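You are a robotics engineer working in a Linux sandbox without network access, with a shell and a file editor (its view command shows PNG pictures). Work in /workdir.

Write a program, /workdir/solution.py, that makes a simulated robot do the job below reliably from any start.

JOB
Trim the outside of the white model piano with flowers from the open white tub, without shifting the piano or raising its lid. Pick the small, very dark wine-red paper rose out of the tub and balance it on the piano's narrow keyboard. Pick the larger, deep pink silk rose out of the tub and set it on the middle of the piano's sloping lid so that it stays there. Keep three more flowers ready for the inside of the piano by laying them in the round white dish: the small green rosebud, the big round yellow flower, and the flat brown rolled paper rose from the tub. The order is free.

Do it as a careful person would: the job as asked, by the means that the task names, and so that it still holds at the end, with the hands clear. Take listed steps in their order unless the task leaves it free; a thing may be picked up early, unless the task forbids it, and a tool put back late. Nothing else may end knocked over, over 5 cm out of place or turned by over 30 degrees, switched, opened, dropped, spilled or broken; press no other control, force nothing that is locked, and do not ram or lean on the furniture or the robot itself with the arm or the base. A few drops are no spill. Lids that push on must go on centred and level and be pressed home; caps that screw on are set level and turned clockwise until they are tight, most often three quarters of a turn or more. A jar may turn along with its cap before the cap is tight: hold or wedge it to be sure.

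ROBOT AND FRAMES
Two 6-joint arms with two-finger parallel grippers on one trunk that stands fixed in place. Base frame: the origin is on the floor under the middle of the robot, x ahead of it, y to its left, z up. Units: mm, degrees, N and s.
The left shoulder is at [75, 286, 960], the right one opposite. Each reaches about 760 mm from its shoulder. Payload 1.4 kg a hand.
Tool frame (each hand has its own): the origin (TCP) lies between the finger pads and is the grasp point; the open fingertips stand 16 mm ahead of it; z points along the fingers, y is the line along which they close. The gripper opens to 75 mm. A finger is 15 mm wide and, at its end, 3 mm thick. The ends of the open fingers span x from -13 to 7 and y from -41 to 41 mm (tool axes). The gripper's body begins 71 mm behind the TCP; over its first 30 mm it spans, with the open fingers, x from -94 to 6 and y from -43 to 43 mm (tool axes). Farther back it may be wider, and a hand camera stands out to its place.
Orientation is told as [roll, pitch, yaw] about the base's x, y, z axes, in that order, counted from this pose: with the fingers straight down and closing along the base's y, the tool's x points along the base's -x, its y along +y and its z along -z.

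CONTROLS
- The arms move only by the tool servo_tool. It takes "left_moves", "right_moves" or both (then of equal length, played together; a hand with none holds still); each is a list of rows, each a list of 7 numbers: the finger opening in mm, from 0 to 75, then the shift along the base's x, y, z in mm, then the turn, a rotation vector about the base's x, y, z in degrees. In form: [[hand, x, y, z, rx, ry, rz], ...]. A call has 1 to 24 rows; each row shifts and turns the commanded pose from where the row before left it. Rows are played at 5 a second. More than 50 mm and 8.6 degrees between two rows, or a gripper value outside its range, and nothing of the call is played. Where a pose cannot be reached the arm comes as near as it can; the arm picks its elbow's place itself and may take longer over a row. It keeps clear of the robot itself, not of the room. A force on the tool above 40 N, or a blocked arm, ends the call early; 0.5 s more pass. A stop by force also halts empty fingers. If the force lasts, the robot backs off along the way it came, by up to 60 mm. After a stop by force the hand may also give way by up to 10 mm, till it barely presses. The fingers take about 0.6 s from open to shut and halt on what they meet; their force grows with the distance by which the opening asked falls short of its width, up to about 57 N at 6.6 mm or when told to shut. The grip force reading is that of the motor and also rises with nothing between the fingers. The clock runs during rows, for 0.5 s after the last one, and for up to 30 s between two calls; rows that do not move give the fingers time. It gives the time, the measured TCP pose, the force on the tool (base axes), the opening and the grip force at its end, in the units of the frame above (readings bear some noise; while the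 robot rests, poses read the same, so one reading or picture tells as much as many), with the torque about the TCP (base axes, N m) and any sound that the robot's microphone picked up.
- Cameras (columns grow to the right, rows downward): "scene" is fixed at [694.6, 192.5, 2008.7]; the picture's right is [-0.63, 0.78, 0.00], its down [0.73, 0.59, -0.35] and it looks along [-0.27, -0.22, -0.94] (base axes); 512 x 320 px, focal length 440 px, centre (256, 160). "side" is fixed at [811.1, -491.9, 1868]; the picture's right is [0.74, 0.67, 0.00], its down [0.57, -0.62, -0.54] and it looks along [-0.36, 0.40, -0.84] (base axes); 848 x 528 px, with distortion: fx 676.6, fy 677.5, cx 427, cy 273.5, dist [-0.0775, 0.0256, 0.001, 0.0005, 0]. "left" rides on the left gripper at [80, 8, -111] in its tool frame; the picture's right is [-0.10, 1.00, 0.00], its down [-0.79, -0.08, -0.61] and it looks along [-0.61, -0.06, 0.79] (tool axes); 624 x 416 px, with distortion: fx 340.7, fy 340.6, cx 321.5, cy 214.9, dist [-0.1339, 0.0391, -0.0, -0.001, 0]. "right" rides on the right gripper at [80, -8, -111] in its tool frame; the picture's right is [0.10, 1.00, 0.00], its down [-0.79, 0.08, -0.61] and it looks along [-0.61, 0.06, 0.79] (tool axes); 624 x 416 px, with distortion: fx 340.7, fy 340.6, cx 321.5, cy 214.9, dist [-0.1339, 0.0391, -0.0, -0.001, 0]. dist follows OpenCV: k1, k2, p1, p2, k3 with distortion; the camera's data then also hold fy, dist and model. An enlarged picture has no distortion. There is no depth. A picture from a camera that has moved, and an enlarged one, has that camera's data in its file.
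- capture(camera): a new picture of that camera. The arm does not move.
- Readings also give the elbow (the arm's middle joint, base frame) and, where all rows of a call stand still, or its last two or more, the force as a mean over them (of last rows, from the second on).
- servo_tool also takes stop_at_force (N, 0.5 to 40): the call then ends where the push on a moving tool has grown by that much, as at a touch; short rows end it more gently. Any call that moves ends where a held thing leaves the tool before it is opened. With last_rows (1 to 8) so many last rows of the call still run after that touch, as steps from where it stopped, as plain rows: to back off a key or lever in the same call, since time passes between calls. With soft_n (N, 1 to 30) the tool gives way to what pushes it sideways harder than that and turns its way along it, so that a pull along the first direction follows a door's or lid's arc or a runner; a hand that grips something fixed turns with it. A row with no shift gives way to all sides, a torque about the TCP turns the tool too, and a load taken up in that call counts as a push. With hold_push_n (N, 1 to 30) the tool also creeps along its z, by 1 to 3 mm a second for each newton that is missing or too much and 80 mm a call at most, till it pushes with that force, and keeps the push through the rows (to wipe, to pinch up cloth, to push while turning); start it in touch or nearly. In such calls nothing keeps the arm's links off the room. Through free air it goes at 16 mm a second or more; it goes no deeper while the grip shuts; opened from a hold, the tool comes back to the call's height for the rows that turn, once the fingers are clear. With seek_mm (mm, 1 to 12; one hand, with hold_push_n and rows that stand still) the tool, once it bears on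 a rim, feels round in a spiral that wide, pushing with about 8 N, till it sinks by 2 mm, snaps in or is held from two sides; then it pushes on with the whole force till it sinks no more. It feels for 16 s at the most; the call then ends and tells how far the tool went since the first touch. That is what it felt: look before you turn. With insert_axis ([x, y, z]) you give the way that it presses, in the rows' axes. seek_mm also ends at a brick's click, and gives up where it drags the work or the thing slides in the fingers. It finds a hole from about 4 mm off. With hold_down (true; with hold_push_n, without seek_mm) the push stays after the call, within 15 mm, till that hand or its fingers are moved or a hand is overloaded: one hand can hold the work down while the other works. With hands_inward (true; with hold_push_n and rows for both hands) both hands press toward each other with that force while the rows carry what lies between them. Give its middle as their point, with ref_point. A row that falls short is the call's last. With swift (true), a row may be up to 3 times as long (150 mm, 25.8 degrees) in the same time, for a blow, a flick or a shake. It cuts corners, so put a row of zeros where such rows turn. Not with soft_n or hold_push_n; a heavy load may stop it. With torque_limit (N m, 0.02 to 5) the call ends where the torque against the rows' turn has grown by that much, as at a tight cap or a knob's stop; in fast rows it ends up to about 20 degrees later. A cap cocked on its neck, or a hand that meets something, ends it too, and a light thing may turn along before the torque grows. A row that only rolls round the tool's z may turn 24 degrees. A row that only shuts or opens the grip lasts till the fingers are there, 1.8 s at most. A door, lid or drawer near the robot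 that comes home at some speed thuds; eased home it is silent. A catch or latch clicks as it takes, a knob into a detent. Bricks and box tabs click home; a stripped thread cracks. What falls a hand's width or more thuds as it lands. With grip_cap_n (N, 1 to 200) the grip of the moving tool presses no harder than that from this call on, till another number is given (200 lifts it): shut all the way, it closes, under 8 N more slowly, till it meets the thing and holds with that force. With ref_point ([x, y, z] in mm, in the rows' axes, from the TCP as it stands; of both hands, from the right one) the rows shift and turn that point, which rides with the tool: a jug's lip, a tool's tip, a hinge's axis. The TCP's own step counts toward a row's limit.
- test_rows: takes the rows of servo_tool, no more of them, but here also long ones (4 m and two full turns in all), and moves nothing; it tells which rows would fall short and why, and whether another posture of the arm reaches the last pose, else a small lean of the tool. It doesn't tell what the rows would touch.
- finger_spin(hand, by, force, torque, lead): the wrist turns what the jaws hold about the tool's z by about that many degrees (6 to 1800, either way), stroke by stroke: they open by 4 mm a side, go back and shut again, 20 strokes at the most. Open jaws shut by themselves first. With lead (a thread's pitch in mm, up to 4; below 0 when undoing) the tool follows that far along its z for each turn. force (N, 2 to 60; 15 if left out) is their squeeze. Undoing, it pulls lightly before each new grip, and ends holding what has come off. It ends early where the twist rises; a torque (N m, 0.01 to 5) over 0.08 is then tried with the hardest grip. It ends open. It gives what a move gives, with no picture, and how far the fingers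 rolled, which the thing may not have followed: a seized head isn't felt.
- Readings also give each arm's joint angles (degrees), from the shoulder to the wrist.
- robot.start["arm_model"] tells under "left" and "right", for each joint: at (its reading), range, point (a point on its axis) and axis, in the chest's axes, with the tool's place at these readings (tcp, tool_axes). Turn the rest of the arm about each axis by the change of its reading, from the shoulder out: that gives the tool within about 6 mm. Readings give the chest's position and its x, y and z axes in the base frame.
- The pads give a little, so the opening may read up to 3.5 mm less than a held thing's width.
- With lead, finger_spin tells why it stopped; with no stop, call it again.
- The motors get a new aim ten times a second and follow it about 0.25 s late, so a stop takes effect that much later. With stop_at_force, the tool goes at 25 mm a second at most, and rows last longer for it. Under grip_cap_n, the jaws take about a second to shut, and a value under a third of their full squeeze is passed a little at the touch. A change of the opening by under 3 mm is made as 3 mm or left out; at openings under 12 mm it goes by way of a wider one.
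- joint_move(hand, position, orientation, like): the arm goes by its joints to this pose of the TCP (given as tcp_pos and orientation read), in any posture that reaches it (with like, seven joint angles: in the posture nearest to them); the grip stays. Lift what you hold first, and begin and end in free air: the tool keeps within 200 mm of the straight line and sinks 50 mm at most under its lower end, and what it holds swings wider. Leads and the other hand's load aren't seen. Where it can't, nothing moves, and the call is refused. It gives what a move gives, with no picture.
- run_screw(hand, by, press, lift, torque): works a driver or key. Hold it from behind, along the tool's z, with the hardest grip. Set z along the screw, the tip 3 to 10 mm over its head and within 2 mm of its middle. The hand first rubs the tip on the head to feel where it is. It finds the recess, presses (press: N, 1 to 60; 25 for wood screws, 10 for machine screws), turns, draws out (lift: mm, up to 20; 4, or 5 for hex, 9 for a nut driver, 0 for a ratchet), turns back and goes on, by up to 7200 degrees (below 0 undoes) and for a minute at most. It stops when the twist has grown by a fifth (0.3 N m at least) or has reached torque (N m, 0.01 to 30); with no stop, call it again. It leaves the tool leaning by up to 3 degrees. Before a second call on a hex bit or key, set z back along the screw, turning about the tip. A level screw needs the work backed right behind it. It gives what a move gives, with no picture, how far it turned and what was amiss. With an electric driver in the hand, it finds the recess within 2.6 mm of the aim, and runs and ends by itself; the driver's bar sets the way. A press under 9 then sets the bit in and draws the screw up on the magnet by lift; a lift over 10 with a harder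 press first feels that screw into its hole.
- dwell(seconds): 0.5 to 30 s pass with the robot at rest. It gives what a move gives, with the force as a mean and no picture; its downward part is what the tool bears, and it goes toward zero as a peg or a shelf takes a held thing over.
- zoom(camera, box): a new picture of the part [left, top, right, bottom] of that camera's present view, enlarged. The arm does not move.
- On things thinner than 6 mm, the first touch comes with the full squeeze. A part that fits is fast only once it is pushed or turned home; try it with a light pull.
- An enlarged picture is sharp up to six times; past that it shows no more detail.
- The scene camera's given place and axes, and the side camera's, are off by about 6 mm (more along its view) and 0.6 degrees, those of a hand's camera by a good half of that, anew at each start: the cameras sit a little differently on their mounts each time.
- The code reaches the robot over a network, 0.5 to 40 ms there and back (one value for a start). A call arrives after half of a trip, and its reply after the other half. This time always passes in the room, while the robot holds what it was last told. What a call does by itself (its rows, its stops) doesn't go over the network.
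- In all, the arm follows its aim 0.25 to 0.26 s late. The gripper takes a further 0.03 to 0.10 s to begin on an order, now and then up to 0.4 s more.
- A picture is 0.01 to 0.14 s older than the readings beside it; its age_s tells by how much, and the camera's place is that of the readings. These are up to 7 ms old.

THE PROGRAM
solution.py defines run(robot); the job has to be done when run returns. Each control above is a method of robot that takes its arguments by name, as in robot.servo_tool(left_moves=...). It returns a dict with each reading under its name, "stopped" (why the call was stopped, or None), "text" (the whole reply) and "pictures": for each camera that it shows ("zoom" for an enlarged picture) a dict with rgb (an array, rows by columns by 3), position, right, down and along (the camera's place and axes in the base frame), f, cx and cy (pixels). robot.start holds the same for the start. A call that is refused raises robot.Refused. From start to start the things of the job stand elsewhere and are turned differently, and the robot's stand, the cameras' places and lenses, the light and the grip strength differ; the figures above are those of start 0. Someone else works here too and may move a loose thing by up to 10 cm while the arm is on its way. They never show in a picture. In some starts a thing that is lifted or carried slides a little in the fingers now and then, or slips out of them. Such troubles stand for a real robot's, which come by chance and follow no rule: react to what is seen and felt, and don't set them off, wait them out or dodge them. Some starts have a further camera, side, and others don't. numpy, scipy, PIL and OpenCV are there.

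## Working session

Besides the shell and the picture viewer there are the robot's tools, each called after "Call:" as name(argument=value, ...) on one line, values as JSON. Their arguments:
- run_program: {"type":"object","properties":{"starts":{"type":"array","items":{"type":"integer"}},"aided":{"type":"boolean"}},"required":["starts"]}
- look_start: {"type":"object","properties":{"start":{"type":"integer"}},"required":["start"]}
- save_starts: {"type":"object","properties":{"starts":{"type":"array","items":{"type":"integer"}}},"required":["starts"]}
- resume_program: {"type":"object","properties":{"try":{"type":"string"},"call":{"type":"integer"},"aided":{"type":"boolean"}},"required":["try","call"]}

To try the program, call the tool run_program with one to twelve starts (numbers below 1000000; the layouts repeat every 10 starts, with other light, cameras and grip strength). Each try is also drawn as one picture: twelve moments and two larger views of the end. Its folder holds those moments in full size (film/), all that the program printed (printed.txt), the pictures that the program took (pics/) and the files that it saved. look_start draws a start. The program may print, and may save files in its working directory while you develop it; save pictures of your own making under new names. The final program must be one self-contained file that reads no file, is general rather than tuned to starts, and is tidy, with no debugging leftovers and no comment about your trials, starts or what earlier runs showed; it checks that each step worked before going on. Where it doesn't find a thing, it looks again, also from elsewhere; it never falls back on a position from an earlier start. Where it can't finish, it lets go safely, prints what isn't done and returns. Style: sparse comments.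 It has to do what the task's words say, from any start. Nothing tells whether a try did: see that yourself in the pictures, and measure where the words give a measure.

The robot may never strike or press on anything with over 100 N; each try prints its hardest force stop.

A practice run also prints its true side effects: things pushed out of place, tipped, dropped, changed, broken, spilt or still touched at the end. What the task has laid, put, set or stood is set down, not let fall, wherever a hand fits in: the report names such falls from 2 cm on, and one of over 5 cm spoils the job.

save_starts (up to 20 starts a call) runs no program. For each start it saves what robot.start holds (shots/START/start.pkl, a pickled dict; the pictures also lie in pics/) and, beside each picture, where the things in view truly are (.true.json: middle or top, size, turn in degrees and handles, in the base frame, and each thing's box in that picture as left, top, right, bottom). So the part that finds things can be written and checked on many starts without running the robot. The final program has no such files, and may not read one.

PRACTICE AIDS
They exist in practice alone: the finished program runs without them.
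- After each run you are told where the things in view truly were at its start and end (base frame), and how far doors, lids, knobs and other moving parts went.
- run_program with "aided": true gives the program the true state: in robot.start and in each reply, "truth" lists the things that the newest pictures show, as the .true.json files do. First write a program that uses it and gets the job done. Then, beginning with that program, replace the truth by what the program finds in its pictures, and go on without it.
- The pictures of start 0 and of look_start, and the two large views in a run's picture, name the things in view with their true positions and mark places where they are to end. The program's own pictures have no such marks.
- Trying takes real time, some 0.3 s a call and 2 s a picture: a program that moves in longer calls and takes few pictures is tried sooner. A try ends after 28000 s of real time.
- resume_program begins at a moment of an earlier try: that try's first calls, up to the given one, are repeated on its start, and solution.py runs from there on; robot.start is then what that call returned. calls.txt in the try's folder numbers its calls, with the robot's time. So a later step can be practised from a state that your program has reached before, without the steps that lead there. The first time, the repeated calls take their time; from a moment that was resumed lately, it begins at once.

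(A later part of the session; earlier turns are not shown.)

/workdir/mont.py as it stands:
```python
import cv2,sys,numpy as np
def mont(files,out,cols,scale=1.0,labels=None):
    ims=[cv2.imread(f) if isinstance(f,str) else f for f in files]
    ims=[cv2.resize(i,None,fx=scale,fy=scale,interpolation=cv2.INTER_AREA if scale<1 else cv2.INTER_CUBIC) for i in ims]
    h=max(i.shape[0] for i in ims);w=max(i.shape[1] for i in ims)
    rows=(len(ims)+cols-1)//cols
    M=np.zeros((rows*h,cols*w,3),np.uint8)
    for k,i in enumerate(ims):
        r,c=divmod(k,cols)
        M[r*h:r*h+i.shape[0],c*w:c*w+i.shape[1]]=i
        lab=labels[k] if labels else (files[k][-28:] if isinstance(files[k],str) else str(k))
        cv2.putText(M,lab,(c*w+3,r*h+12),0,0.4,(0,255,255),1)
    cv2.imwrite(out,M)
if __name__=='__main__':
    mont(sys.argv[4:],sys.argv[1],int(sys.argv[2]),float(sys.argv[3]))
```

```bash
cd /workdir && cat src/40_arm.py src/60_plan.py
```

```text
def between(start, end, stride=25.0):
    """Poses on the straight way, at most stride apart."""
    step = start.step_to(end)
    count = int(np.ceil(max(norm(step[:3]) / stride, norm(step[3:]) / 4.5, 1)))
    return [start.moved(step * (k + 1) / count) for k in range(count)]


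class Arm:
    """One arm, moved in true poses: its readings are corrected and its commands lead the friction."""
    FRICTION = np.array([0.2, 0.72, 0.5, 0.48, 0.32, 0.2])
    LEAST_BEND, LEAST_WIDTH, FIRM, NO_CAP = 33.0, 10, 1.45, 200

    def __init__(self, robot, hand, calibration):
        self.robot, self.hand, self.calibration = robot, hand, calibration
        self.chain = Chain(robot.start, hand)
        self.asked, self.width, self.lead = float(FULL_OPENING), None, np.outer([-1, 1], self.FRICTION)
        self.note(robot.start)
        self.command, self.other = self.read, None
        self.mount = self.read.inverse() @ View.of(robot.start["pictures"][hand]).pose

    def note(self, reply):
        axes = Rotation.from_euler("xyz", reply[self.hand + "_orientation"], degrees=True).as_matrix()
        self.read = Pose(np.array(reply[self.hand + "_tcp_pos"], float), axes @ FINGERS_DOWN)
        coarse = np.array(reply[self.hand + "_joint angles"])[Chain.JOINTS]
        fine = self.chain.solve(self.read, coarse)
        self.q = coarse if fine is None else fine
        self.opening, self.squeeze = reply[self.hand + "_opening"], reply[self.hand + "_gripper_force"]

    @property
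    def pose(self):
        return self.read.moved(self.calibration.error(self.hand, self.chain, self.q, self.read))

    def joints(self, pose, q=None):
        """The joint readings at which the tool truly has this pose; None if it is too far."""
        q, read = self.q if q is None else q, pose
        for _ in range(2):
            read = pose.moved(-self.calibration.error(self.hand, self.chain, q, read))
            q = self.chain.solve(read, q)
            if q is None:
                break
        return q

    def reaches(self, pose, leeway=3.0):
        """A nearly straight elbow does not count: there the readings cannot be trusted."""
        q = self.joints(pose)
        return self.chain.leeway(q) > leeway and q[2] > self.LEAST_BEND + leeway

    def admits(self, poses):
        """Whether the robot finds the way through these poses clear of its own body."""
        q, aims = self.q, [self.command]
        for pose in poses:
            q = self.joints(pose, q)
            if q is None:
                return False
            aims.append(self.chain.forward(q)[0])
        rows = [[self.asked, *a.step_to(b).tolist()] for a, b in zip(aims, aims[1:])]
        return "fall short" not in self.robot.test_rows(**{self.hand + "_moves": rows})["text"]

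    def play(self, rows, **options):
        """Returns why the rows were cut short, if they were; that resets the commands of both arms."""
        for first in range(0, len(rows), 24):
            reply = self.robot.servo_tool(**{self.hand + "_moves": rows[first:first + 24]}, **options)
            self.note(reply)
            if reply["stopped"]:
                for arm in (self, self.other):
                    arm.note(reply)
                    arm.command = arm.read
                if "left the tool" in reply["stopped"]:
                    self.width = None
                return reply["stopped"]
        return None

    def follow(self, poses):
        q, command, rows = self.q, self.command, []
        for pose in poses:
            goal = self.joints(pose, q)
            if self.chain.leeway(goal) < 0:
                raise Trouble(f"the {self.hand} arm cannot reach {pose.p.round()}")
            heading = np.clip((goal - q) / 0.08, -1, 1)
            aim = goal + self.lead.mean(0) + heading * (self.lead[1] - self.lead[0]) / 2
            aim = self.chain.forward(np.clip(aim, *(self.chain.limits + [0.3, -0.3]).T))[0]
            step = command.step_to(aim)
            count = int(max(norm(step[:3]) / 48, norm(step[3:]) / 8.2)) + 1
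            rows += [[self.asked, *(step / count).tolist()]] * count
            q, command = goal, aim
        self.command = command
        stopped = self.play(rows + [[self.asked] + [0.0] * 6] * 2)
        if stopped:
            raise Trouble(f"the {self.hand} arm was {stopped}")
        pushed = np.abs(heading) == 1
        side = (heading[pushed] > 0).astype(int)
        self.lead[side, pushed] += 0.6 * np.clip(q - self.q, -0.5, 0.5)[pushed]
        self.lead = np.clip(self.lead, np.outer([-1, 1], self.FRICTION) - 1, np.outer([-1, 1], self.FRICTION) + 1)

    def go(self, *poses, stride=25.0):
        self.follow([step for a, b in zip((self.pose, *poses), poses) for step in between(a, b, stride)])

    def settle(self, pose, within=0.8, tries=8):
        for _ in range(tries):
            if norm(self.pose.p - pose.p) < within:
                break
            self.go(pose, stride=4.0)
        if norm(self.pose.p - pose.p) > within + 6:
            raise Trouble(f"the {self.hand} arm did not get to {pose.p.round()}")

    def move_fingers(self, *openings, **options):
        self.asked, self.width = float(openings[-1]), None
        self.play([[float(opening)] + [0.0] * 6 for opening in openings], **options)

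    def set_opening(self, opening):
        self.move_fingers(opening, grip_cap_n=self.NO_CAP)

    def shut(self, force):
        """Shuts the fingers with a capped force, and tells whether they come to rest firmly."""
        resting = []
        for _ in range(8):
            before = self.opening
            self.move_fingers(0, 0, 0, grip_cap_n=force)
            resting = (resting if abs(self.opening - before) < 0.6 else []) + [self.squeeze]
            if len(resting) == 4:
                break
        trace("grip", self.opening, round(np.mean(resting[-3:]), 1))
        self.width = self.opening
        return np.mean(resting[-3:]) > self.FIRM

    @property
    def holding(self):
        return self.width is not None and self.LEAST_WIDTH < self.opening < self.width + 4

    def release(self, opening):
        first = round(self.opening) + 3
        self.move_fingers(*range(first, max(opening, first) + 1, 3))

    def picture(self):
        """A picture of the hand's camera, with the camera's pose in the tool's frame."""
        return replace(zoom(self.robot, self.hand), pose=self.mount)


def zoom(robot, camera, box=None):
    if box is None:
        box = [0, 0, *robot.start["pictures"][camera]["rgb"].shape[1::-1]]
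    return View.of(robot.zoom(camera=camera, box=[int(b) for b in box])["pictures"]["zoom"])


@lru_cache
def hand_shape(hand, opening):
    """Points on the gripper in the tool's frame, and the share of the usual margin that each can do without."""
    points = []
    for z in (16, 12, 7, 1, -6, -14, -22, -30, -38, -46, -54):
        front = np.interp(z, [-54, -48, -38, -27, 16], [-96, -73, -53, -43, -5])
        thickness = np.interp(z, [-54, -35, -10, 16], [19, 16, 7.5, 3])
        points += [(x, side * (opening / 2 + t), z) for x in np.linspace(front, 6.5, int((6.5 - front) / 9) + 2)
                   for side in (-1, 1) for t in (0, thickness)]
    points += [(x, y, z) for x in (-96, -62, -28, 7) for y in np.linspace(-44, 44, 7) for z in (-56, -78, -101)]
    middle = 8 if hand == "left" else -8
    camera = spread([(-15, -117), (71, -117), (88.5, -104), (101, -123), (84, -138)], 9.0)
    points += [(x, middle + y, z) for x, z in camera for y in (-15, 0, 15)]
    points = np.array(points, float)
    return points, np.interp(points[:, 2], [-10, 12], [0, 4])


@dataclass
class Site:
    """Where a flower is to stand: its foot's pose, on what, and the side from which it comes in."""
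    foot: Pose
    cost: float = 0.0
    thing: object = None
    away: np.ndarray = field(default_factory=lambda: np.zeros(3))


@dataclass
class Hold:
    """A way to have the hand at a flower; middle is the flower's middle in the tool's frame."""
    cost: float
    pose: Pose
    lean: tuple
    opening: int
    middle: np.ndarray
    width: float
    site: Site
    rise: float = HOVER

    @property
    def hover(self):
        return self.pose.shifted(UP * self.rise + self.site.away * 10)


@dataclass
class Plan:
    """A transfer of one flower, with the corners of the way to it and of the way with it."""
    arm: Arm
    flower: Flower
    grasp: Hold
    setting: Hold
    approach: list = None
    carry: list = None

    @property
    def cost(self):
        tilt, roll = self.grasp.lean
        return self.grasp.cost + self.setting.cost + 0.05 * tilt + 0.1 * abs(roll)


def cheapest_first(options):
    return sorted(options, key=lambda option: option.cost)


class Planner:
    MARGIN = 3.5
    LEANS = [(tilt, roll) for tilt in range(0, 46, 5) for roll in (0, -6, 6, -12, 12)]

    def __init__(self, bench):
        self.bench = bench

    def room(self, arm, poses, opening, kind=None):
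        points, spare = hand_shape(arm.hand, round(opening))
        return (self.bench.distance(np.array([pose(points) for pose in poses]), kind) + spare).min(1)

    def holds(self, arm, flower, lean, middle, site):
        """The best hold for each heading that has room."""
        kind, (x, y, _), found = flower.kind, flower.middle - arm.chain.points[0], []
        slant = kind.height * abs(np.sin(np.radians(lean[1])))
        # A flower on its side is held across its bloom, which is its long way.
        width_cost = -0.4 if kind in self.bench.upset else 0.15
        for swing in range(-60, 61, 10):
            axes = attitude(np.degrees(np.arctan2(y, x)) + swing, *lean)
            width, options = 2 * flower.half_width(axes[:, 1]), []
            axes = site.foot.R @ axes
            pose = Pose(flower.middle - axes @ middle, axes)
            base_cost = site.cost + 0.02 * abs(swing) + width_cost * (width - 2 * kind.radius)
            for gap, gap_cost in ((7.5, 0), (4, 2)):
                opening = int(min(width + 2 * gap + slant, FULL_OPENING))
                room = self.room(arm, [pose.shifted(UP * 2 * bool(site.thing))], opening, kind)[0]
                if room > self.MARGIN:
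                    cost = base_cost + gap_cost + 40 * np.exp(-room / 2.5)
                    options.append(Hold(cost, pose, lean, opening, middle, width, site))
                if room > 7:
                    break
            found += cheapest_first(options)[:1]
        return found

    def in_sight(self, arm, flower, hold):
        """The hold, begun from high enough for the hand's camera to see the whole flower."""
        eye = hold.pose(arm.mount.p)
        for rise in np.arange(HOVER, 90, 6):
            if self.bench.shows(eye + UP * rise, flower):
                return replace(hold, rise=rise, cost=hold.cost + 0.04 * (rise - HOVER))
        return replace(hold, cost=hold.cost + 3)

    def best_in_reach(self, arm, holds):
        found = []
        for hold in cheapest_first(holds):
            if all(hold.cost < other.cost for other in found) and arm.reaches(hold.pose) and arm.reaches(hold.hover, 2):
                found.append(replace(hold, cost=hold.cost + 0.12 * max(0, 60 - arm.joints(hold.pose)[2])))
        return cheapest_first(found)[0] if found else None

    def transfer(self, arm, flower, sites):
        """The best plan by which this arm takes a flower and sets it down, as it stood, at one of the sites."""
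        kind, plans = flower.kind, []
        origin = Site(self.bench.footing(flower.middle - UP * kind.height / 2))
        deepest = kind.bite + 2 * (kind in self.bench.upset)
        for lean, shortfall in product(self.LEANS, (0, 2, 4) if kind in self.bench.upset else (0, 2)):
            middle = np.array([0.5, 0, 16 - deepest + shortfall])
            grasps = self.holds(arm, flower, lean, middle, replace(origin, cost=1.5 * shortfall))
            grasp = self.best_in_reach(arm, [self.in_sight(arm, flower, hold) for hold in grasps])
            if grasp is None:
                continue
            settings = []
            for site in sites:
                placed_flower = Flower(kind, site.foot(UP * kind.height / 2), np.eye(2) * (grasp.width / 2) ** 2)
                settings += self.holds(arm, placed_flower, lean, middle, site)
            setting = self.best_in_reach(arm, settings)
            if setting:
                plans.append(Plan(arm, flower, grasp, setting))
        for plan in cheapest_first(plans):
            grasp, setting = plan.grasp, plan.setting
            plan.approach = self.route(arm, arm.pose, grasp.hover, grasp.opening)
            plan.carry = self.carry(arm, kind, grasp, setting)
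            if plan.approach and plan.carry and arm.admits([*plan.approach, grasp.hover, grasp.pose.shifted(-8 * UP),
                                                            *plan.carry, setting.hover, setting.pose.shifted(-8 * UP)]):
                return plan
        return None

    def carry(self, arm, kind, grasp, setting):
        """From the tub to the piano the way leads over open table, not over the gap between the two."""
        start, goal, load = grasp.pose, setting.hover, (grasp.width, kind, grasp.middle)
        if setting.site.thing is PIANO and TUB.side(self.bench.places[TUB].local(start.p)) < 0:
            front = Pose(self.bench.places[PIANO]([40, -115, 80]), start.moved(start.step_to(goal) / 2).R)
            first = self.route(arm, start, front, *load)
            second = self.route(arm, front, goal, *load, margin=8 if kind == WINE else 14)
            if first and second:
                return first + second
        return self.route(arm, start, goal, *load)

    def route(self, arm, start, goal, opening, kind=None, load=None, insist=False, margin=14):
        """The corners of a low way up, over and down; load is a held flower's middle in the tool's frame."""

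        def room(poses):
            space = self.room(arm, poses, opening, kind)
            if load is not None:
                space = np.minimum(space, self.bench.distance(np.array([p(load) for p in poses]), kind) - kind.radius)
            return space.min()

        def raised(pose, z):
            outward = np.cross(pose.p - arm.chain.points[0], UP)
            for lean in range(0, 25, 6):
                corner = Pose(lifted(pose.p, max(z, pose.p[2])), turn(outward / norm(outward) * lean) @ pose.R)
                if arm.reaches(corner):
                    return corner
            return None

        def early_descent(over):
            """A flower is brought down as soon as the way is free, so that it cannot fall far."""
            for corner in over:
                low = Pose(lifted(corner.p, goal.p[2]), corner.R)
                way = between(corner, low, 10) + between(low, goal, 10)
                if room(way) > min(margin, room([goal]) - 0.5) and all(arm.reaches(pose, 1.5) for pose in way[::4]):
                    return [corner, low]
            return over[-1:]

        best = (-np.inf, None)
        for z in np.arange(50, 240, 10) + self.bench.table:
            up, down = raised(start, z), raised(goal, z)
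            if up is None or down is None:
                continue
            over, legs = [up, *between(up, down, 10)], between(start, up, 10) + between(down, goal, 10)
            slack = min(room(over) - margin, room(legs) - min(room([start, goal]), 6) + 0.5)
            if slack > (best[0] if insist else 0) and all(arm.reaches(pose, 1.5) for pose in over[::4]):
                if slack > 0:
                    return [up, *early_descent(over)] if load is not None and z > goal.p[2] + 10 else [up, down]
                best = (slack, [up, down])
        return best[1]
```

```bash
cd /workdir && cat src/50_bench.py; cat harness.py; cat grips.py; ls runs/119_start124 runs/119_start127
```

```text
@dataclass(frozen=True)
class Kind:
    name: str
    hue: float
    radius: float
    height: float
    bite: float  # how far behind the fingertips its middle is held
    squeeze: float


PINK = Kind("pink silk rose", 17, 21.5, 30, 9, 3.2)
WINE = Kind("wine-red paper rose", 36, 14, 23, 6.5, 1.0)
YELLOW = Kind("yellow flower", 78, 21.5, 29, 9.5, 3.0)
GREEN = Kind("green rosebud", 91, 13, 26, 8, 2.3)
ROLLED = Kind("rolled paper rose", 74, 12, 15, 3, 2.0)
KINDS = (YELLOW, PINK, WINE, GREEN, ROLLED)


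@dataclass
class Flower:
    kind: Kind
    middle: np.ndarray
    ellipse: np.ndarray

    def half_width(self, direction):
        direction = direction[..., :2] / (norm(direction[..., :2])[..., None] + 1e-9)
        return np.sqrt(np.einsum("...i,ij,...j", direction, self.ellipse, direction))

    def distance(self, points):
        offset = points - self.middle
        return prism(norm(offset[..., :2]) - self.half_width(offset), offset[..., 2] - self.kind.height / 2)


def prism(side, top):
    """Distance from an upright body, given those from its side and from its top."""
    return np.hypot(np.maximum(side, 0), np.maximum(top, 0)) + np.minimum(np.maximum(side, top), 0)


def box_side(points, middle, half, radius=0.0):
    x, y = np.moveaxis(np.abs(points[..., :2] - middle) - half + radius, -1, 0)
    return prism(x, y) - radius


def rounded_box(half, radius):
    angles = np.radians([90 * quarter + a for quarter in range(4) for a in range(0, 91, 15)])
    corners = np.repeat([[1, 1], [-1, 1], [-1, -1], [1, -1]], 7, axis=0) * (np.array(half) - radius)
    points = corners + radius * np.c_[np.cos(angles), np.sin(angles)]
    return spread(np.vstack([points, points[:1]]), 2.0)


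class Piano:
    """Frame: x along the keys to the lid's high side, y from the wall behind the keys to the tail."""
    name, YAWS, LEAST_FIT = "piano", 360, 0.25
    KEYS, SLOPE = 61.0, 11.9
    LID = np.array([(-80.3, -4), (-73, -4), (-71, 0), (63, 0), (65, -4), (69.3, -4), (69.3, 40), (68, 48), (64, 55),
                    (55, 61), (43, 69), (36, 77), (32.5, 85), (31.5, 95), (31.5, 155), (30, 167), (26, 180),
                    (20, 190), (10, 200), (0, 204.5), (-12, 207), (-25, 208), (-40, 206.5), (-52, 203.5),
                    (-62, 198), (-70, 191), (-76, 182), (-79, 172), (-80.3, 160), (-80.3, -4)])
    BLACK_KEYS = [-71.2 + 6.78 * k for k in range(1, 21) if k % 7 in (1, 2, 4, 5, 6)]

    def __init__(self):
        edge = spread(self.LID, 2.0)
        self.outline = lifted(edge, self.lid_height(edge))
        self.grid = Grid.over([-200, -150], [200, 330], 1.0)
        inside = self.grid.fill(self.LID)
        self.side = distance_transform_edt(1 - inside) - distance_transform_edt(inside)

    def lid_height(self, points):
        return 113 + (np.clip(points[..., 0], -80, 70) + 21.7) * np.tan(np.radians(self.SLOPE))

    def lid_side(self, points):
        return sample(self.side, self.grid.index(points)[..., ::-1])

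    def ground(self, points):
        keys = np.where(box_side(points, [0, -12], [76, 13.5]) < 0, self.KEYS, 0)
        return np.where(self.lid_side(points) < 0, self.lid_height(points), keys)

    def distance(self, points):
        z = points[..., 2]
        over_lid = z - self.lid_height(points)
        return np.min([prism(self.lid_side(points), over_lid),
                       prism(box_side(points, [0, -12], [76, 13.5]), z - self.KEYS),
                       prism(box_side(np.abs(points) * [1, -1, 1], [74.5, -12], [2, 16]), z - 85)
                       + 99 * (points[..., 1] > 4),
                       prism(box_side(points, [44, 38], [27, 36]), over_lid - 4),
                       prism(box_side(points, [2, 178], [21, 29]), over_lid - 4),
                       *(prism(box_side(points, [-73, y], [23, 13]), over_lid - 5) for y in (41, 133))], axis=0)


class Tub:
    name, YAWS = "tub", 180
    FLOOR, RIM, HALF = 3.0, 58.0, np.array([104.0, 68.0])
    outline = lifted(rounded_box(HALF, 28), RIM)

    def side(self, points):
        return box_side(points, [0, 0], self.HALF, 28)

    def ground(self, points):
        return np.where(self.side(points) < 0, self.FLOOR, 0)

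    def distance(self, points):
        side, z = self.side(points), points[..., 2]
        wall = np.maximum(side, -side - np.interp(z, [0, self.RIM], [8.5, 5]))
        return np.minimum(prism(wall, z - self.RIM), prism(side, z - self.FLOOR))


class Dish:
    name, YAWS, LEAST_FIT = "dish", 1, 0.6
    FLOOR, RIM, FLAT, RADIUS = 8.0, 24.0, 32.0, 55.0
    outline = lifted(rounded_box([RADIUS, RADIUS], RADIUS - 0.01), RIM)

    def ground(self, points):
        return np.interp(norm(points[..., :2]), [self.FLAT, self.RADIUS], [self.FLOOR, self.RIM], right=0)

    def distance(self, points):
        out, z = norm(points[..., :2]), points[..., 2]
        slope = np.arctan2(self.RIM - self.FLOOR, self.RADIUS - self.FLAT)
        wall = (z - self.FLOOR) * np.cos(slope) - (out - self.FLAT) * np.sin(slope)
        return np.maximum(np.minimum(z - self.FLOOR, wall), prism(out - self.RADIUS, z - self.RIM))


PIANO, TUB, DISH = Piano(), Tub(), Dish()


class Bench:
    """What is known to stand on the table."""

    def __init__(self, table):
        self.table, self.places, self.flowers = table, {}, {}
        self.upset = set()

    def ground(self, points):
        heights = [thing.ground(pose.local(points)) for thing, pose in self.places.items()]
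        return self.table + np.max([np.zeros(points.shape[:-1]), *heights], axis=0)

    def distance(self, points, without=None):
        return np.min([points[..., 2] - self.table,
                       *(thing.distance(pose.local(points)) for thing, pose in self.places.items()),
                       *(flower.distance(points) for kind, flower in self.flowers.items() if kind != without)], axis=0)

    def footing(self, spot):
        """The pose of a thing's foot that stands at this spot."""
        piano = self.places[PIANO]
        on_lid = PIANO.lid_side(piano.local([spot]))[0] < 0 and spot[2] > piano.p[2] + Piano.KEYS
        return Pose(spot, turn(-piano.R[:, 1] * Piano.SLOPE * on_lid))

    def shows(self, eye, flower):
        """Whether nothing that is known hides any part of the flower from this point."""
        radius, length = flower.kind.radius, norm(eye - flower.middle)
        run = np.arange(radius, min(length, 220), 4.0)
        line = flower.middle + (eye - flower.middle) * run[:, None] / length
        needed = np.where(run < 2.5 * radius, 0.4 * flower.kind.height, radius * (1 - run / length) + 5)
        return (self.distance(line, flower.kind) > needed).all()

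    def resting(self, view, pixel, height):
        """The farthest unhidden point on a line of sight that lies that high above its ground."""
        line = view.hit(pixel, self.table + height + np.arange(135, -0.01, -0.5)[:, None])
        below = line[:, 2] - height < self.ground(line) + 0.26
        entries = np.flatnonzero(below & ~np.r_[False, below[:-1]])
        unhidden = np.minimum.accumulate(self.distance(line))[entries] > -3
        return line[entries[max(unhidden.sum() - 1, 0)]]


import sys,pickle,time,traceback
import numpy as np
np.set_printoptions(suppress=True,precision=1,linewidth=200)
import main
SHORT={'wine-red paper rose':'wine','pink silk rose':'pink','green rosebud':'green','yellow ranunculus':'yellow','rolled paper rose':'rolled','trinket dish':'dish','flower tub':'tub','model piano':'piano'}
class Spy:
    def __init__(s,robot,out):
        s.r=robot;s.start=robot.start;s.Refused=robot.Refused;s.n=0;s.out=out;s.T={};s.N={};s.log=[];s.kind=None;s.rng=np.random.default_rng();s.inject=eval(open('/workdir/inject.txt').read())
    def __getattr__(s,name):
        def f(**k):
            for h in ('left_moves','right_moves'):
                rows=k.get(h)
                if name=='servo_tool' and rows and s.inject.get(s.kind) and rows[0][0]==0 and np.abs(np.array(rows)[:,1:3]).sum()>60:
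                    s.inject[s.kind]-=1;i=int(s.rng.uniform(0.05,0.9)*(len(rows)-3));rows=k[h]=[list(x) for x in rows]
                    rows[i][0]=rows[i+1][0]=rows[i+2][0]=60.;s.out('INJECT',s.kind,i,len(rows))
            r=getattr(s.r,name)(**k);s.n+=1
            s.log.append((name,k,{a:({c:{x:y for x,y in p.items() if x!='rgb'} for c,p in b.items()} if a=='pictures' else b) for a,b in r.items()}))
            if r.get('stopped'): s.out('STOPPED',r['stopped'])
            for a in r:
                if 'sound' in a or 'heard' in a: s.out('SOUND',r[a])
            t=r.get('truth') or []
            for x in (t.get('things',[]) if isinstance(t,dict) else t):
                n=SHORT.get(x['name'])
                if n:
                    v=np.r_[x['centre'],x.get('yaw',0),x.get('tilt',0)]
                    s.N[n]=v
                    if n in s.T and (np.abs(v-s.T[n])>[0.9,0.9,0.9,2,2]).any(): s.out('   true',n,v.round().astype(int))
                    elif n in s.T: continue
                    s.T[n]=v
            return r
        return f
def run(robot):
    f=open('trace.txt','w');t0=time.time()
    def out(*w):
        if w[0]=='PLAN': spy.kind=w[1].split()[0]
        if w[0]=='@':
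            n=[v for k,v in SHORT.items() if k.split()[0]==w[1].split()[0]][0]
            if n not in spy.N: return
            w=('  @',n,'true-est',spy.N[n][:3]-w[2],'tilt',int(spy.N[n][4]),*w[3:])
        print(spy.n,*w,file=f,flush=True)
    jobs=[];init=main.Job.__init__
    def hook(j,r): jobs.append(j);init(j,r)
    main.Job.__init__=hook
    spy=Spy(robot,out);main.trace=out
    main.print=lambda *w:(out('PRINT',*w),print(*w))
    try: main.run(spy)
    except Exception: out(traceback.format_exc());raise
    finally:
        out('real',round(time.time()-t0),'cpu',round(time.process_time()))
        pickle.dump((robot.start,spy.log),open('log.pkl','wb'))
        main.Job.__init__=init
        j=jobs[0].survey;pickle.dump(dict(cal=j.calibration.__dict__,mount={h:a.mount for h,a in j.arms.items()}),open('job.pkl','wb'))
import pickle,sys,glob,re,numpy as np
from main import *
np.set_printoptions(suppress=True,precision=1,linewidth=200)
for pat in sys.argv[1:]:
  for r in sorted(glob.glob(f'runs/{pat}*')):
    try: T=open(r+'/trace.txt').read().split('\n');s,log=pickle.load(open(r+'/log.pkl','rb'))
    except Exception: continue
    kind=None
    def wine(i):
        while i>0:
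            for x in log[i][2].get('truth',[]):
                if 'wine' in x['name']: return x
            i-=1
    for l in T:
        w=l.split()
        if len(w)<2 or not w[0].isdigit(): continue
        if w[1]=='PLAN': kind=w[2][:4];hand='left' if ' left ' in l else 'right';lean=re.search(r'\(.*?\)',l).group(0);sg=[];first=True
        if w[1]=='sighted' and 'None' not in l: sg.append(float(re.findall(r'-?\d+\.\d*',l)[0]))
        if w[1]=='pick': off=np.array(re.findall(r'-?\d+\.\d*',l.split('off')[1]),float)
        if w[1]=='grip' and kind=='wine':
            n=int(w[0])-1;m=n
            while log[m][0]=='servo_tool' and log[m][1][hand+'_moves'][-1][0]==0: m-=1
            a,b=wine(m),wine(n)
            if a['centre'][2]>780 or (first and a['tilt']>5): continue
            R=Rotation.from_euler('xyz',log[n][2][hand+'_orientation'],degrees=True).as_matrix()@FINGERS_DOWN
            d=np.subtract(b['centre'],a['centre'])@R
            print(r[5:].replace('start',''),'' if first else '  again',lean,'yaw',int(log[n][2][hand+'_orientation'][2]),'sighted',sg[:2],'off',off@R,'moved',d,'tilt',a['tilt'],b['tilt'],'dyaw',int(b['yaw']-a['yaw']),w[2],w[3]);first=False
runs/119_start124:
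calls.txt
film
film.png
pics
printed.txt
solution.py

runs/119_start127:
calls.txt
film
film.png
pics
printed.txt
solution.py
```

View /workdir/runs/119_start124/film.png

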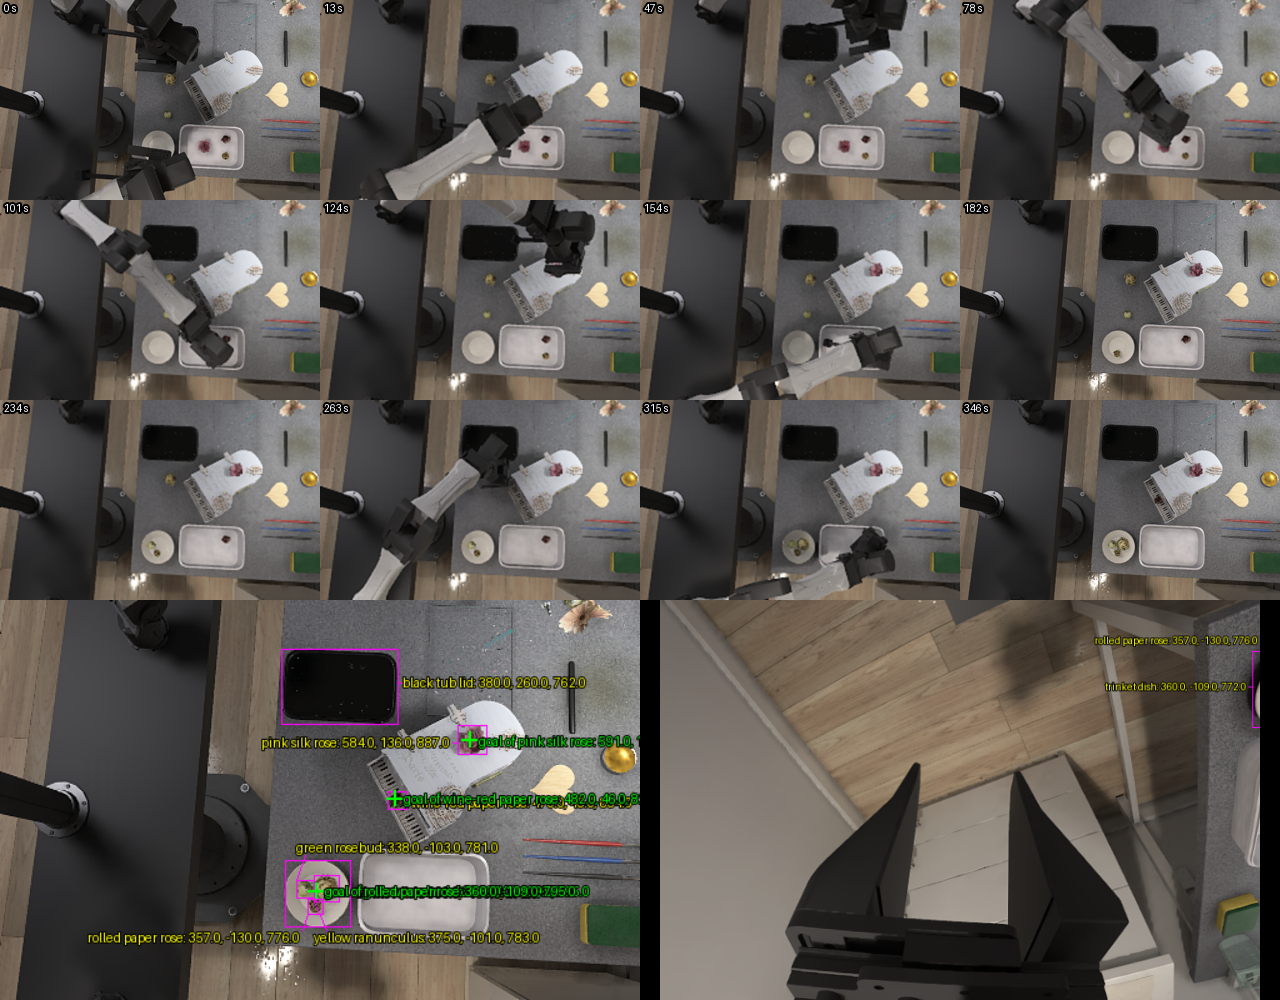

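```bash
cd /workdir && sed -n '185,250p' runs/119_start124/calls.txt | cut -c1-220; echo; sed -n '205,292p' runs/119_start127/calls.txt | cut -c1-200
```

```text
185 269.4 s servo_tool
186 269.5 s zoom
187 271.8 s servo_tool
188 271.9 s zoom
189 273.4 s servo_tool
190 273.5 s zoom
191 274.8 s servo_tool
192 276.8 s servo_tool
193 279.1 s servo_tool
194 284.0 s servo_tool
195 284.0 s capture
196 284.1 s zoom
197 284.2 s zoom
198 284.3 s zoom
199 284.4 s zoom
200 284.4 s zoom
201 284.5 s zoom
202 292.2 s test_rows
203 293.1 s servo_tool
204 298.6 s servo_tool
205 299.6 s servo_tool
206 299.6 s zoom
207 300.9 s servo_tool
208 300.9 s zoom
209 302.8 s servo_tool
210 302.9 s zoom
211 304.2 s servo_tool
212 304.3 s zoom
213 305.7 s servo_tool
214 305.7 s zoom
215 308.4 s servo_tool
216 310.3 s servo_tool
217 312.3 s servo_tool
218 315.4 s servo_tool
219 317.3 s servo_tool
220 317.3 s zoom
221 319.5 s servo_tool
222 319.6 s zoom
223 323.4 s servo_tool
224 323.4 s zoom
225 325.9 s servo_tool
226 326.0 s zoom
227 327.7 s servo_tool
228 327.8 s zoom
229 329.0 s servo_tool
230 329.1 s zoom
231 330.4 s servo_tool
232 330.4 s zoom
233 331.7 s servo_tool
234 332.9 s servo_tool
235 334.0 s servo_tool
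236 337.0 s servo_tool
237 339.3 s servo_tool
238 344.8 s servo_tool
239 346.0 s servo_tool
240 346.0 s capture
241 346.1 s zoom
242 346.2 s zoom
243 346.2 s zoom
244 346.3 s zoom
245 346.4 s zoom
246 346.5 s zoom

205 282.6 s zoom
206 282.7 s zoom
207 289.7 s test_rows
208 290.6 s servo_tool
209 296.0 s servo_tool
210 297.1 s servo_tool
211 297.1 s zoom
212 298.4 s servo_tool
213 298.4 s zoom
214 300.2 s servo_tool
215 300.3 s zoom
216 301.7 s servo_tool
217 301.7 s zoom
218 303.1 s servo_tool
219 303.1 s zoom
220 305.8 s servo_tool
221 306.9 s servo_tool
222 308.0 s servo_tool
223 309.1 s servo_tool
224 309.1 s zoom
225 311.3 s servo_tool
226 311.3 s zoom
227 315.3 s servo_tool
228 318.2 s servo_tool
229 323.7 s servo_tool
230 325.2 s servo_tool
231 325.2 s capture
232 325.2 s zoom
233 325.3 s zoom
234 325.3 s zoom
235 325.4 s zoom
236 325.4 s zoom
237 325.5 s zoom
238 334.2 s test_rows
239 335.5 s servo_tool
240 340.8 s servo_tool
241 341.9 s servo_tool
242 341.9 s zoom
243 343.6 s servo_tool
244 343.6 s zoom
245 345.0 s servo_tool
246 345.0 s zoom
247 346.5 s servo_tool
248 346.5 s zoom
249 347.7 s servo_tool
250 348.8 s servo_tool
251 348.8 s zoom
252 350.6 s servo_tool
253 351.8 s servo_tool
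254 352.9 s servo_tool
255 354.0 s servo_tool
256 355.3 s servo_tool
257 357.6 s servo_tool
258 358.7 s servo_tool
259 359.8 s servo_tool
260 360.9 s servo_tool
261 362.2 s servo_tool
262 364.5 s servo_tool
263 365.6 s servo_tool
264 366.7 s servo_tool
265 367.8 s servo_tool
266 367.8 s zoom
267 370.7 s servo_tool
268 370.7 s zoom
269 372.9 s servo_tool
270 372.9 s zoom
271 375.5 s servo_tool
272 375.5 s zoom
273 377.2 s servo_tool
274 377.2 s zoom
275 378.6 s servo_tool
276 378.6 s zoom
277 379.9 s servo_tool
278 379.9 s zoom
279 381.1 s servo_tool
280 382.4 s servo_tool
281 384.8 s servo_tool
282 390.2 s servo_tool
283 391.8 s servo_tool
284 391.8 s capture
285 391.8 s zoom
286 391.8 s zoom
287 391.9 s zoom
288 391.9 s zoom
289 392.0 s zoom
290 392.0 s zoom
```

```bash
cd /workdir && cat ex19.py; cat variants.txt; cat sv2.py; cat ends.py; cat tr.py; ls runs | tail -60
```

```text
import numpy as np,time
def run(robot):
    V=eval(open('/workdir/variants.txt').read());h=V['hand'];rng=np.random.default_rng()
    def mv(rows,cap=None,hand=h,sh=(0,0,0)): return robot.servo_tool(**{hand+'_moves':[[float(x),*map(float,sh),0,0,0] for x in rows]},**({'grip_cap_n':cap} if cap else {}))
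    def wine(r):
        w=[x for x in r['truth'] if 'wine' in x['name']]
        return np.array(w[0]['centre']) if w else None
    def rest(op,cap):
        F=[];o=None
        for _ in range(8):
            r=mv([op]*3,cap) if op<1 or V.get('again',1) else robot.dwell(seconds=0.5)
            F=(F if o is not None and abs(r[h+'_opening']-o)<0.6 else [])+[r[h+'_gripper_force']];o=r[h+'_opening']
            if len(F)==4: break
        return o,np.mean(F[-3:])
    mv([0]*3,200,'left');print('strength',np.mean([mv([0]*2,None,'left')['left_gripper_force'] for _ in range(2)]))
    time.sleep(rng.uniform(0,.1));r=robot.dwell(seconds=0.5);w0=wine(r);p0=np.array(r[h+'_tcp_pos']);yaw=np.radians(r[h+'_orientation'][2]);low=0
    for i in range(V['n']):
        r=mv([rng.uniform(*V['start'])],200)
        for _ in range(3):
            w=wine(r);d=(w-w0)*[1,1,0] if w is not None and w0 is not None else 0.3*i*np.array([np.cos(yaw),np.sin(yaw),0])
            e=p0+d-r[h+'_tcp_pos']
            if np.linalg.norm(e)<1.8: break
            r=mv([r[h+'_opening']],None,h,e)
        m=V['method']
        if m[0]=='cap': o,F=rest(m[1],m[2]);s=''
        else:
            a=mv([m[1]],200);F=np.mean([robot.dwell(seconds=0.5)[h+'_gripper_force'] for _ in range(3)]);s=f"{a[h+'_opening']}:{F:.1f}>"
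            o=a[h+'_opening']
            if F>m[2]: o,F=rest(0,1.0)
        print(f'{s}{o}:{F:.1f}',end=' ')
        mv(range(round(o)+3,33,3))
        low=low+1 if o+F/0.65<V['intact'] else 0
        if low==2: print('BROKEN',i-1);break
dict(hand='right',n=30,start=(36,42),method=('cap',0,1.0),intact=22.8)
import sys,glob
from mont import mont
def files(r):
    calls=[int(l.split()[0]) for l in open(r+'/calls.txt') if l.split()[-1] in('zoom','capture')]
    fs=sorted((f for f in glob.glob(r+'/pics/*.png') if not f.split('/')[-1].startswith('000')),key=lambda f:int(f.split('/')[-1].split('_')[0]))
    return dict(zip(calls[::-1],fs[::-1]))
if __name__=='__main__':
    r=glob.glob(f'/workdir/runs/{sys.argv[1]}')[0];F=files(r);ns=[min(F,key=lambda c:abs(c-int(n)+.1)) for n in sys.argv[2:]]
    mont([F[n] for n in ns],'/workdir/v/a.png',3 if len(ns)>4 else 2,.62 if len(ns)>4 else .8,labels=[str(n) for n in ns])
import sys,glob,json,cv2,numpy as np
from mont import mont
ims=[];labs=[]
for pat in sys.argv[1:]:
  for r in sorted(glob.glob(f'runs/{pat}*')):
    fs=sorted(glob.glob(r+'/pics/*_zoom.png'),key=lambda f:int(f.split('/')[-1].split('_')[0]))
    J=[json.load(open(f[:-4]+'.json')) for f in fs]
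    hand=[f for f,j in zip(fs,J) if j['position'][2]<1500]
    im=cv2.imread(hand[-1]);h,w=im.shape[:2]
    im=im[int(h*.2):int(h*.85),int(w*.2):int(w*.8)]
    im=cv2.resize(im,(420,300));im=np.uint8(255*(im/255.)**0.7)
    ims.append(im);labs.append(r[5:])
mont(ims,'v/a.png',3,1.0,labs)
import sys,glob,re
r=sorted(glob.glob(f'/workdir/runs/{sys.argv[1]}*'),key=len)[0]
lo,hi=(int(sys.argv[2]),int(sys.argv[3])) if len(sys.argv)>3 else (0,99999)
out=[];g=[]
for l in open(r+'/trace.txt'):
    w=l.split()
    if not w or not w[0].isdigit(): out.append(l.rstrip());continue
    if not lo<=int(w[0])<=hi: continue
    if w[1]=='grip': out.append(f'{w[0]} GRIP {w[2]}:{w[3]}');continue
    if w[1]=='true' and g: g.append('('+w[2][0]+' '+' '.join(re.findall(r'-?\d+',l)[1:])+')');continue
    if g: out.append('  grip '+' '.join(g));g=[]
    if w[1]=='true':
        s='('+w[2]+' '+' '.join(re.findall(r'-?\d+',l)[1:])+')'
        if out and out[-1].startswith('  T'): out[-1]+=s
        else: out.append(f'  T{w[0]} '+s)
        continue
    out.append(re.sub(r'\s+',' ',l).replace('[ ','[').replace(' ]',']')[:150])
print('\n'.join(o if len(o)<420 else o[:200]+' ... '+o[-200:] for o in out))
089_start104
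089_start105
089_start206
089_start207
089_start208
089_start209
089_start210
090_start110
090_start111
090_start112
090_start113
090_start114
090_start115
090_start116
090_start117
090_start118
090_start119
091_start31
092_start117
093_start117
094_start117
095_start117
096_start117
097_start117
098_start117
099_start117
100_start30
101_start117
102_start31
103_start117
104_start117
105_start30
106_start31
107_start117
108_start31
109_start220
109_start221
109_start223
109_start225
109_start227
109_start228
110_start228
111_start228
112_start117
113_start228
114_start228
115_start228
116_start228
117_start117
118_start31
119_start120
119_start121
119_start122
119_start123
119_start124
119_start125
119_start126
119_start127
119_start128
119_start129
```

```bash
cd /workdir && python sv2.py 119_start124 214 220 222 224 226 232 && cp v/a.png v/b.png && python sv2.py 119_start127 219 224 226 251 267 279
```

```text
(no output)
```

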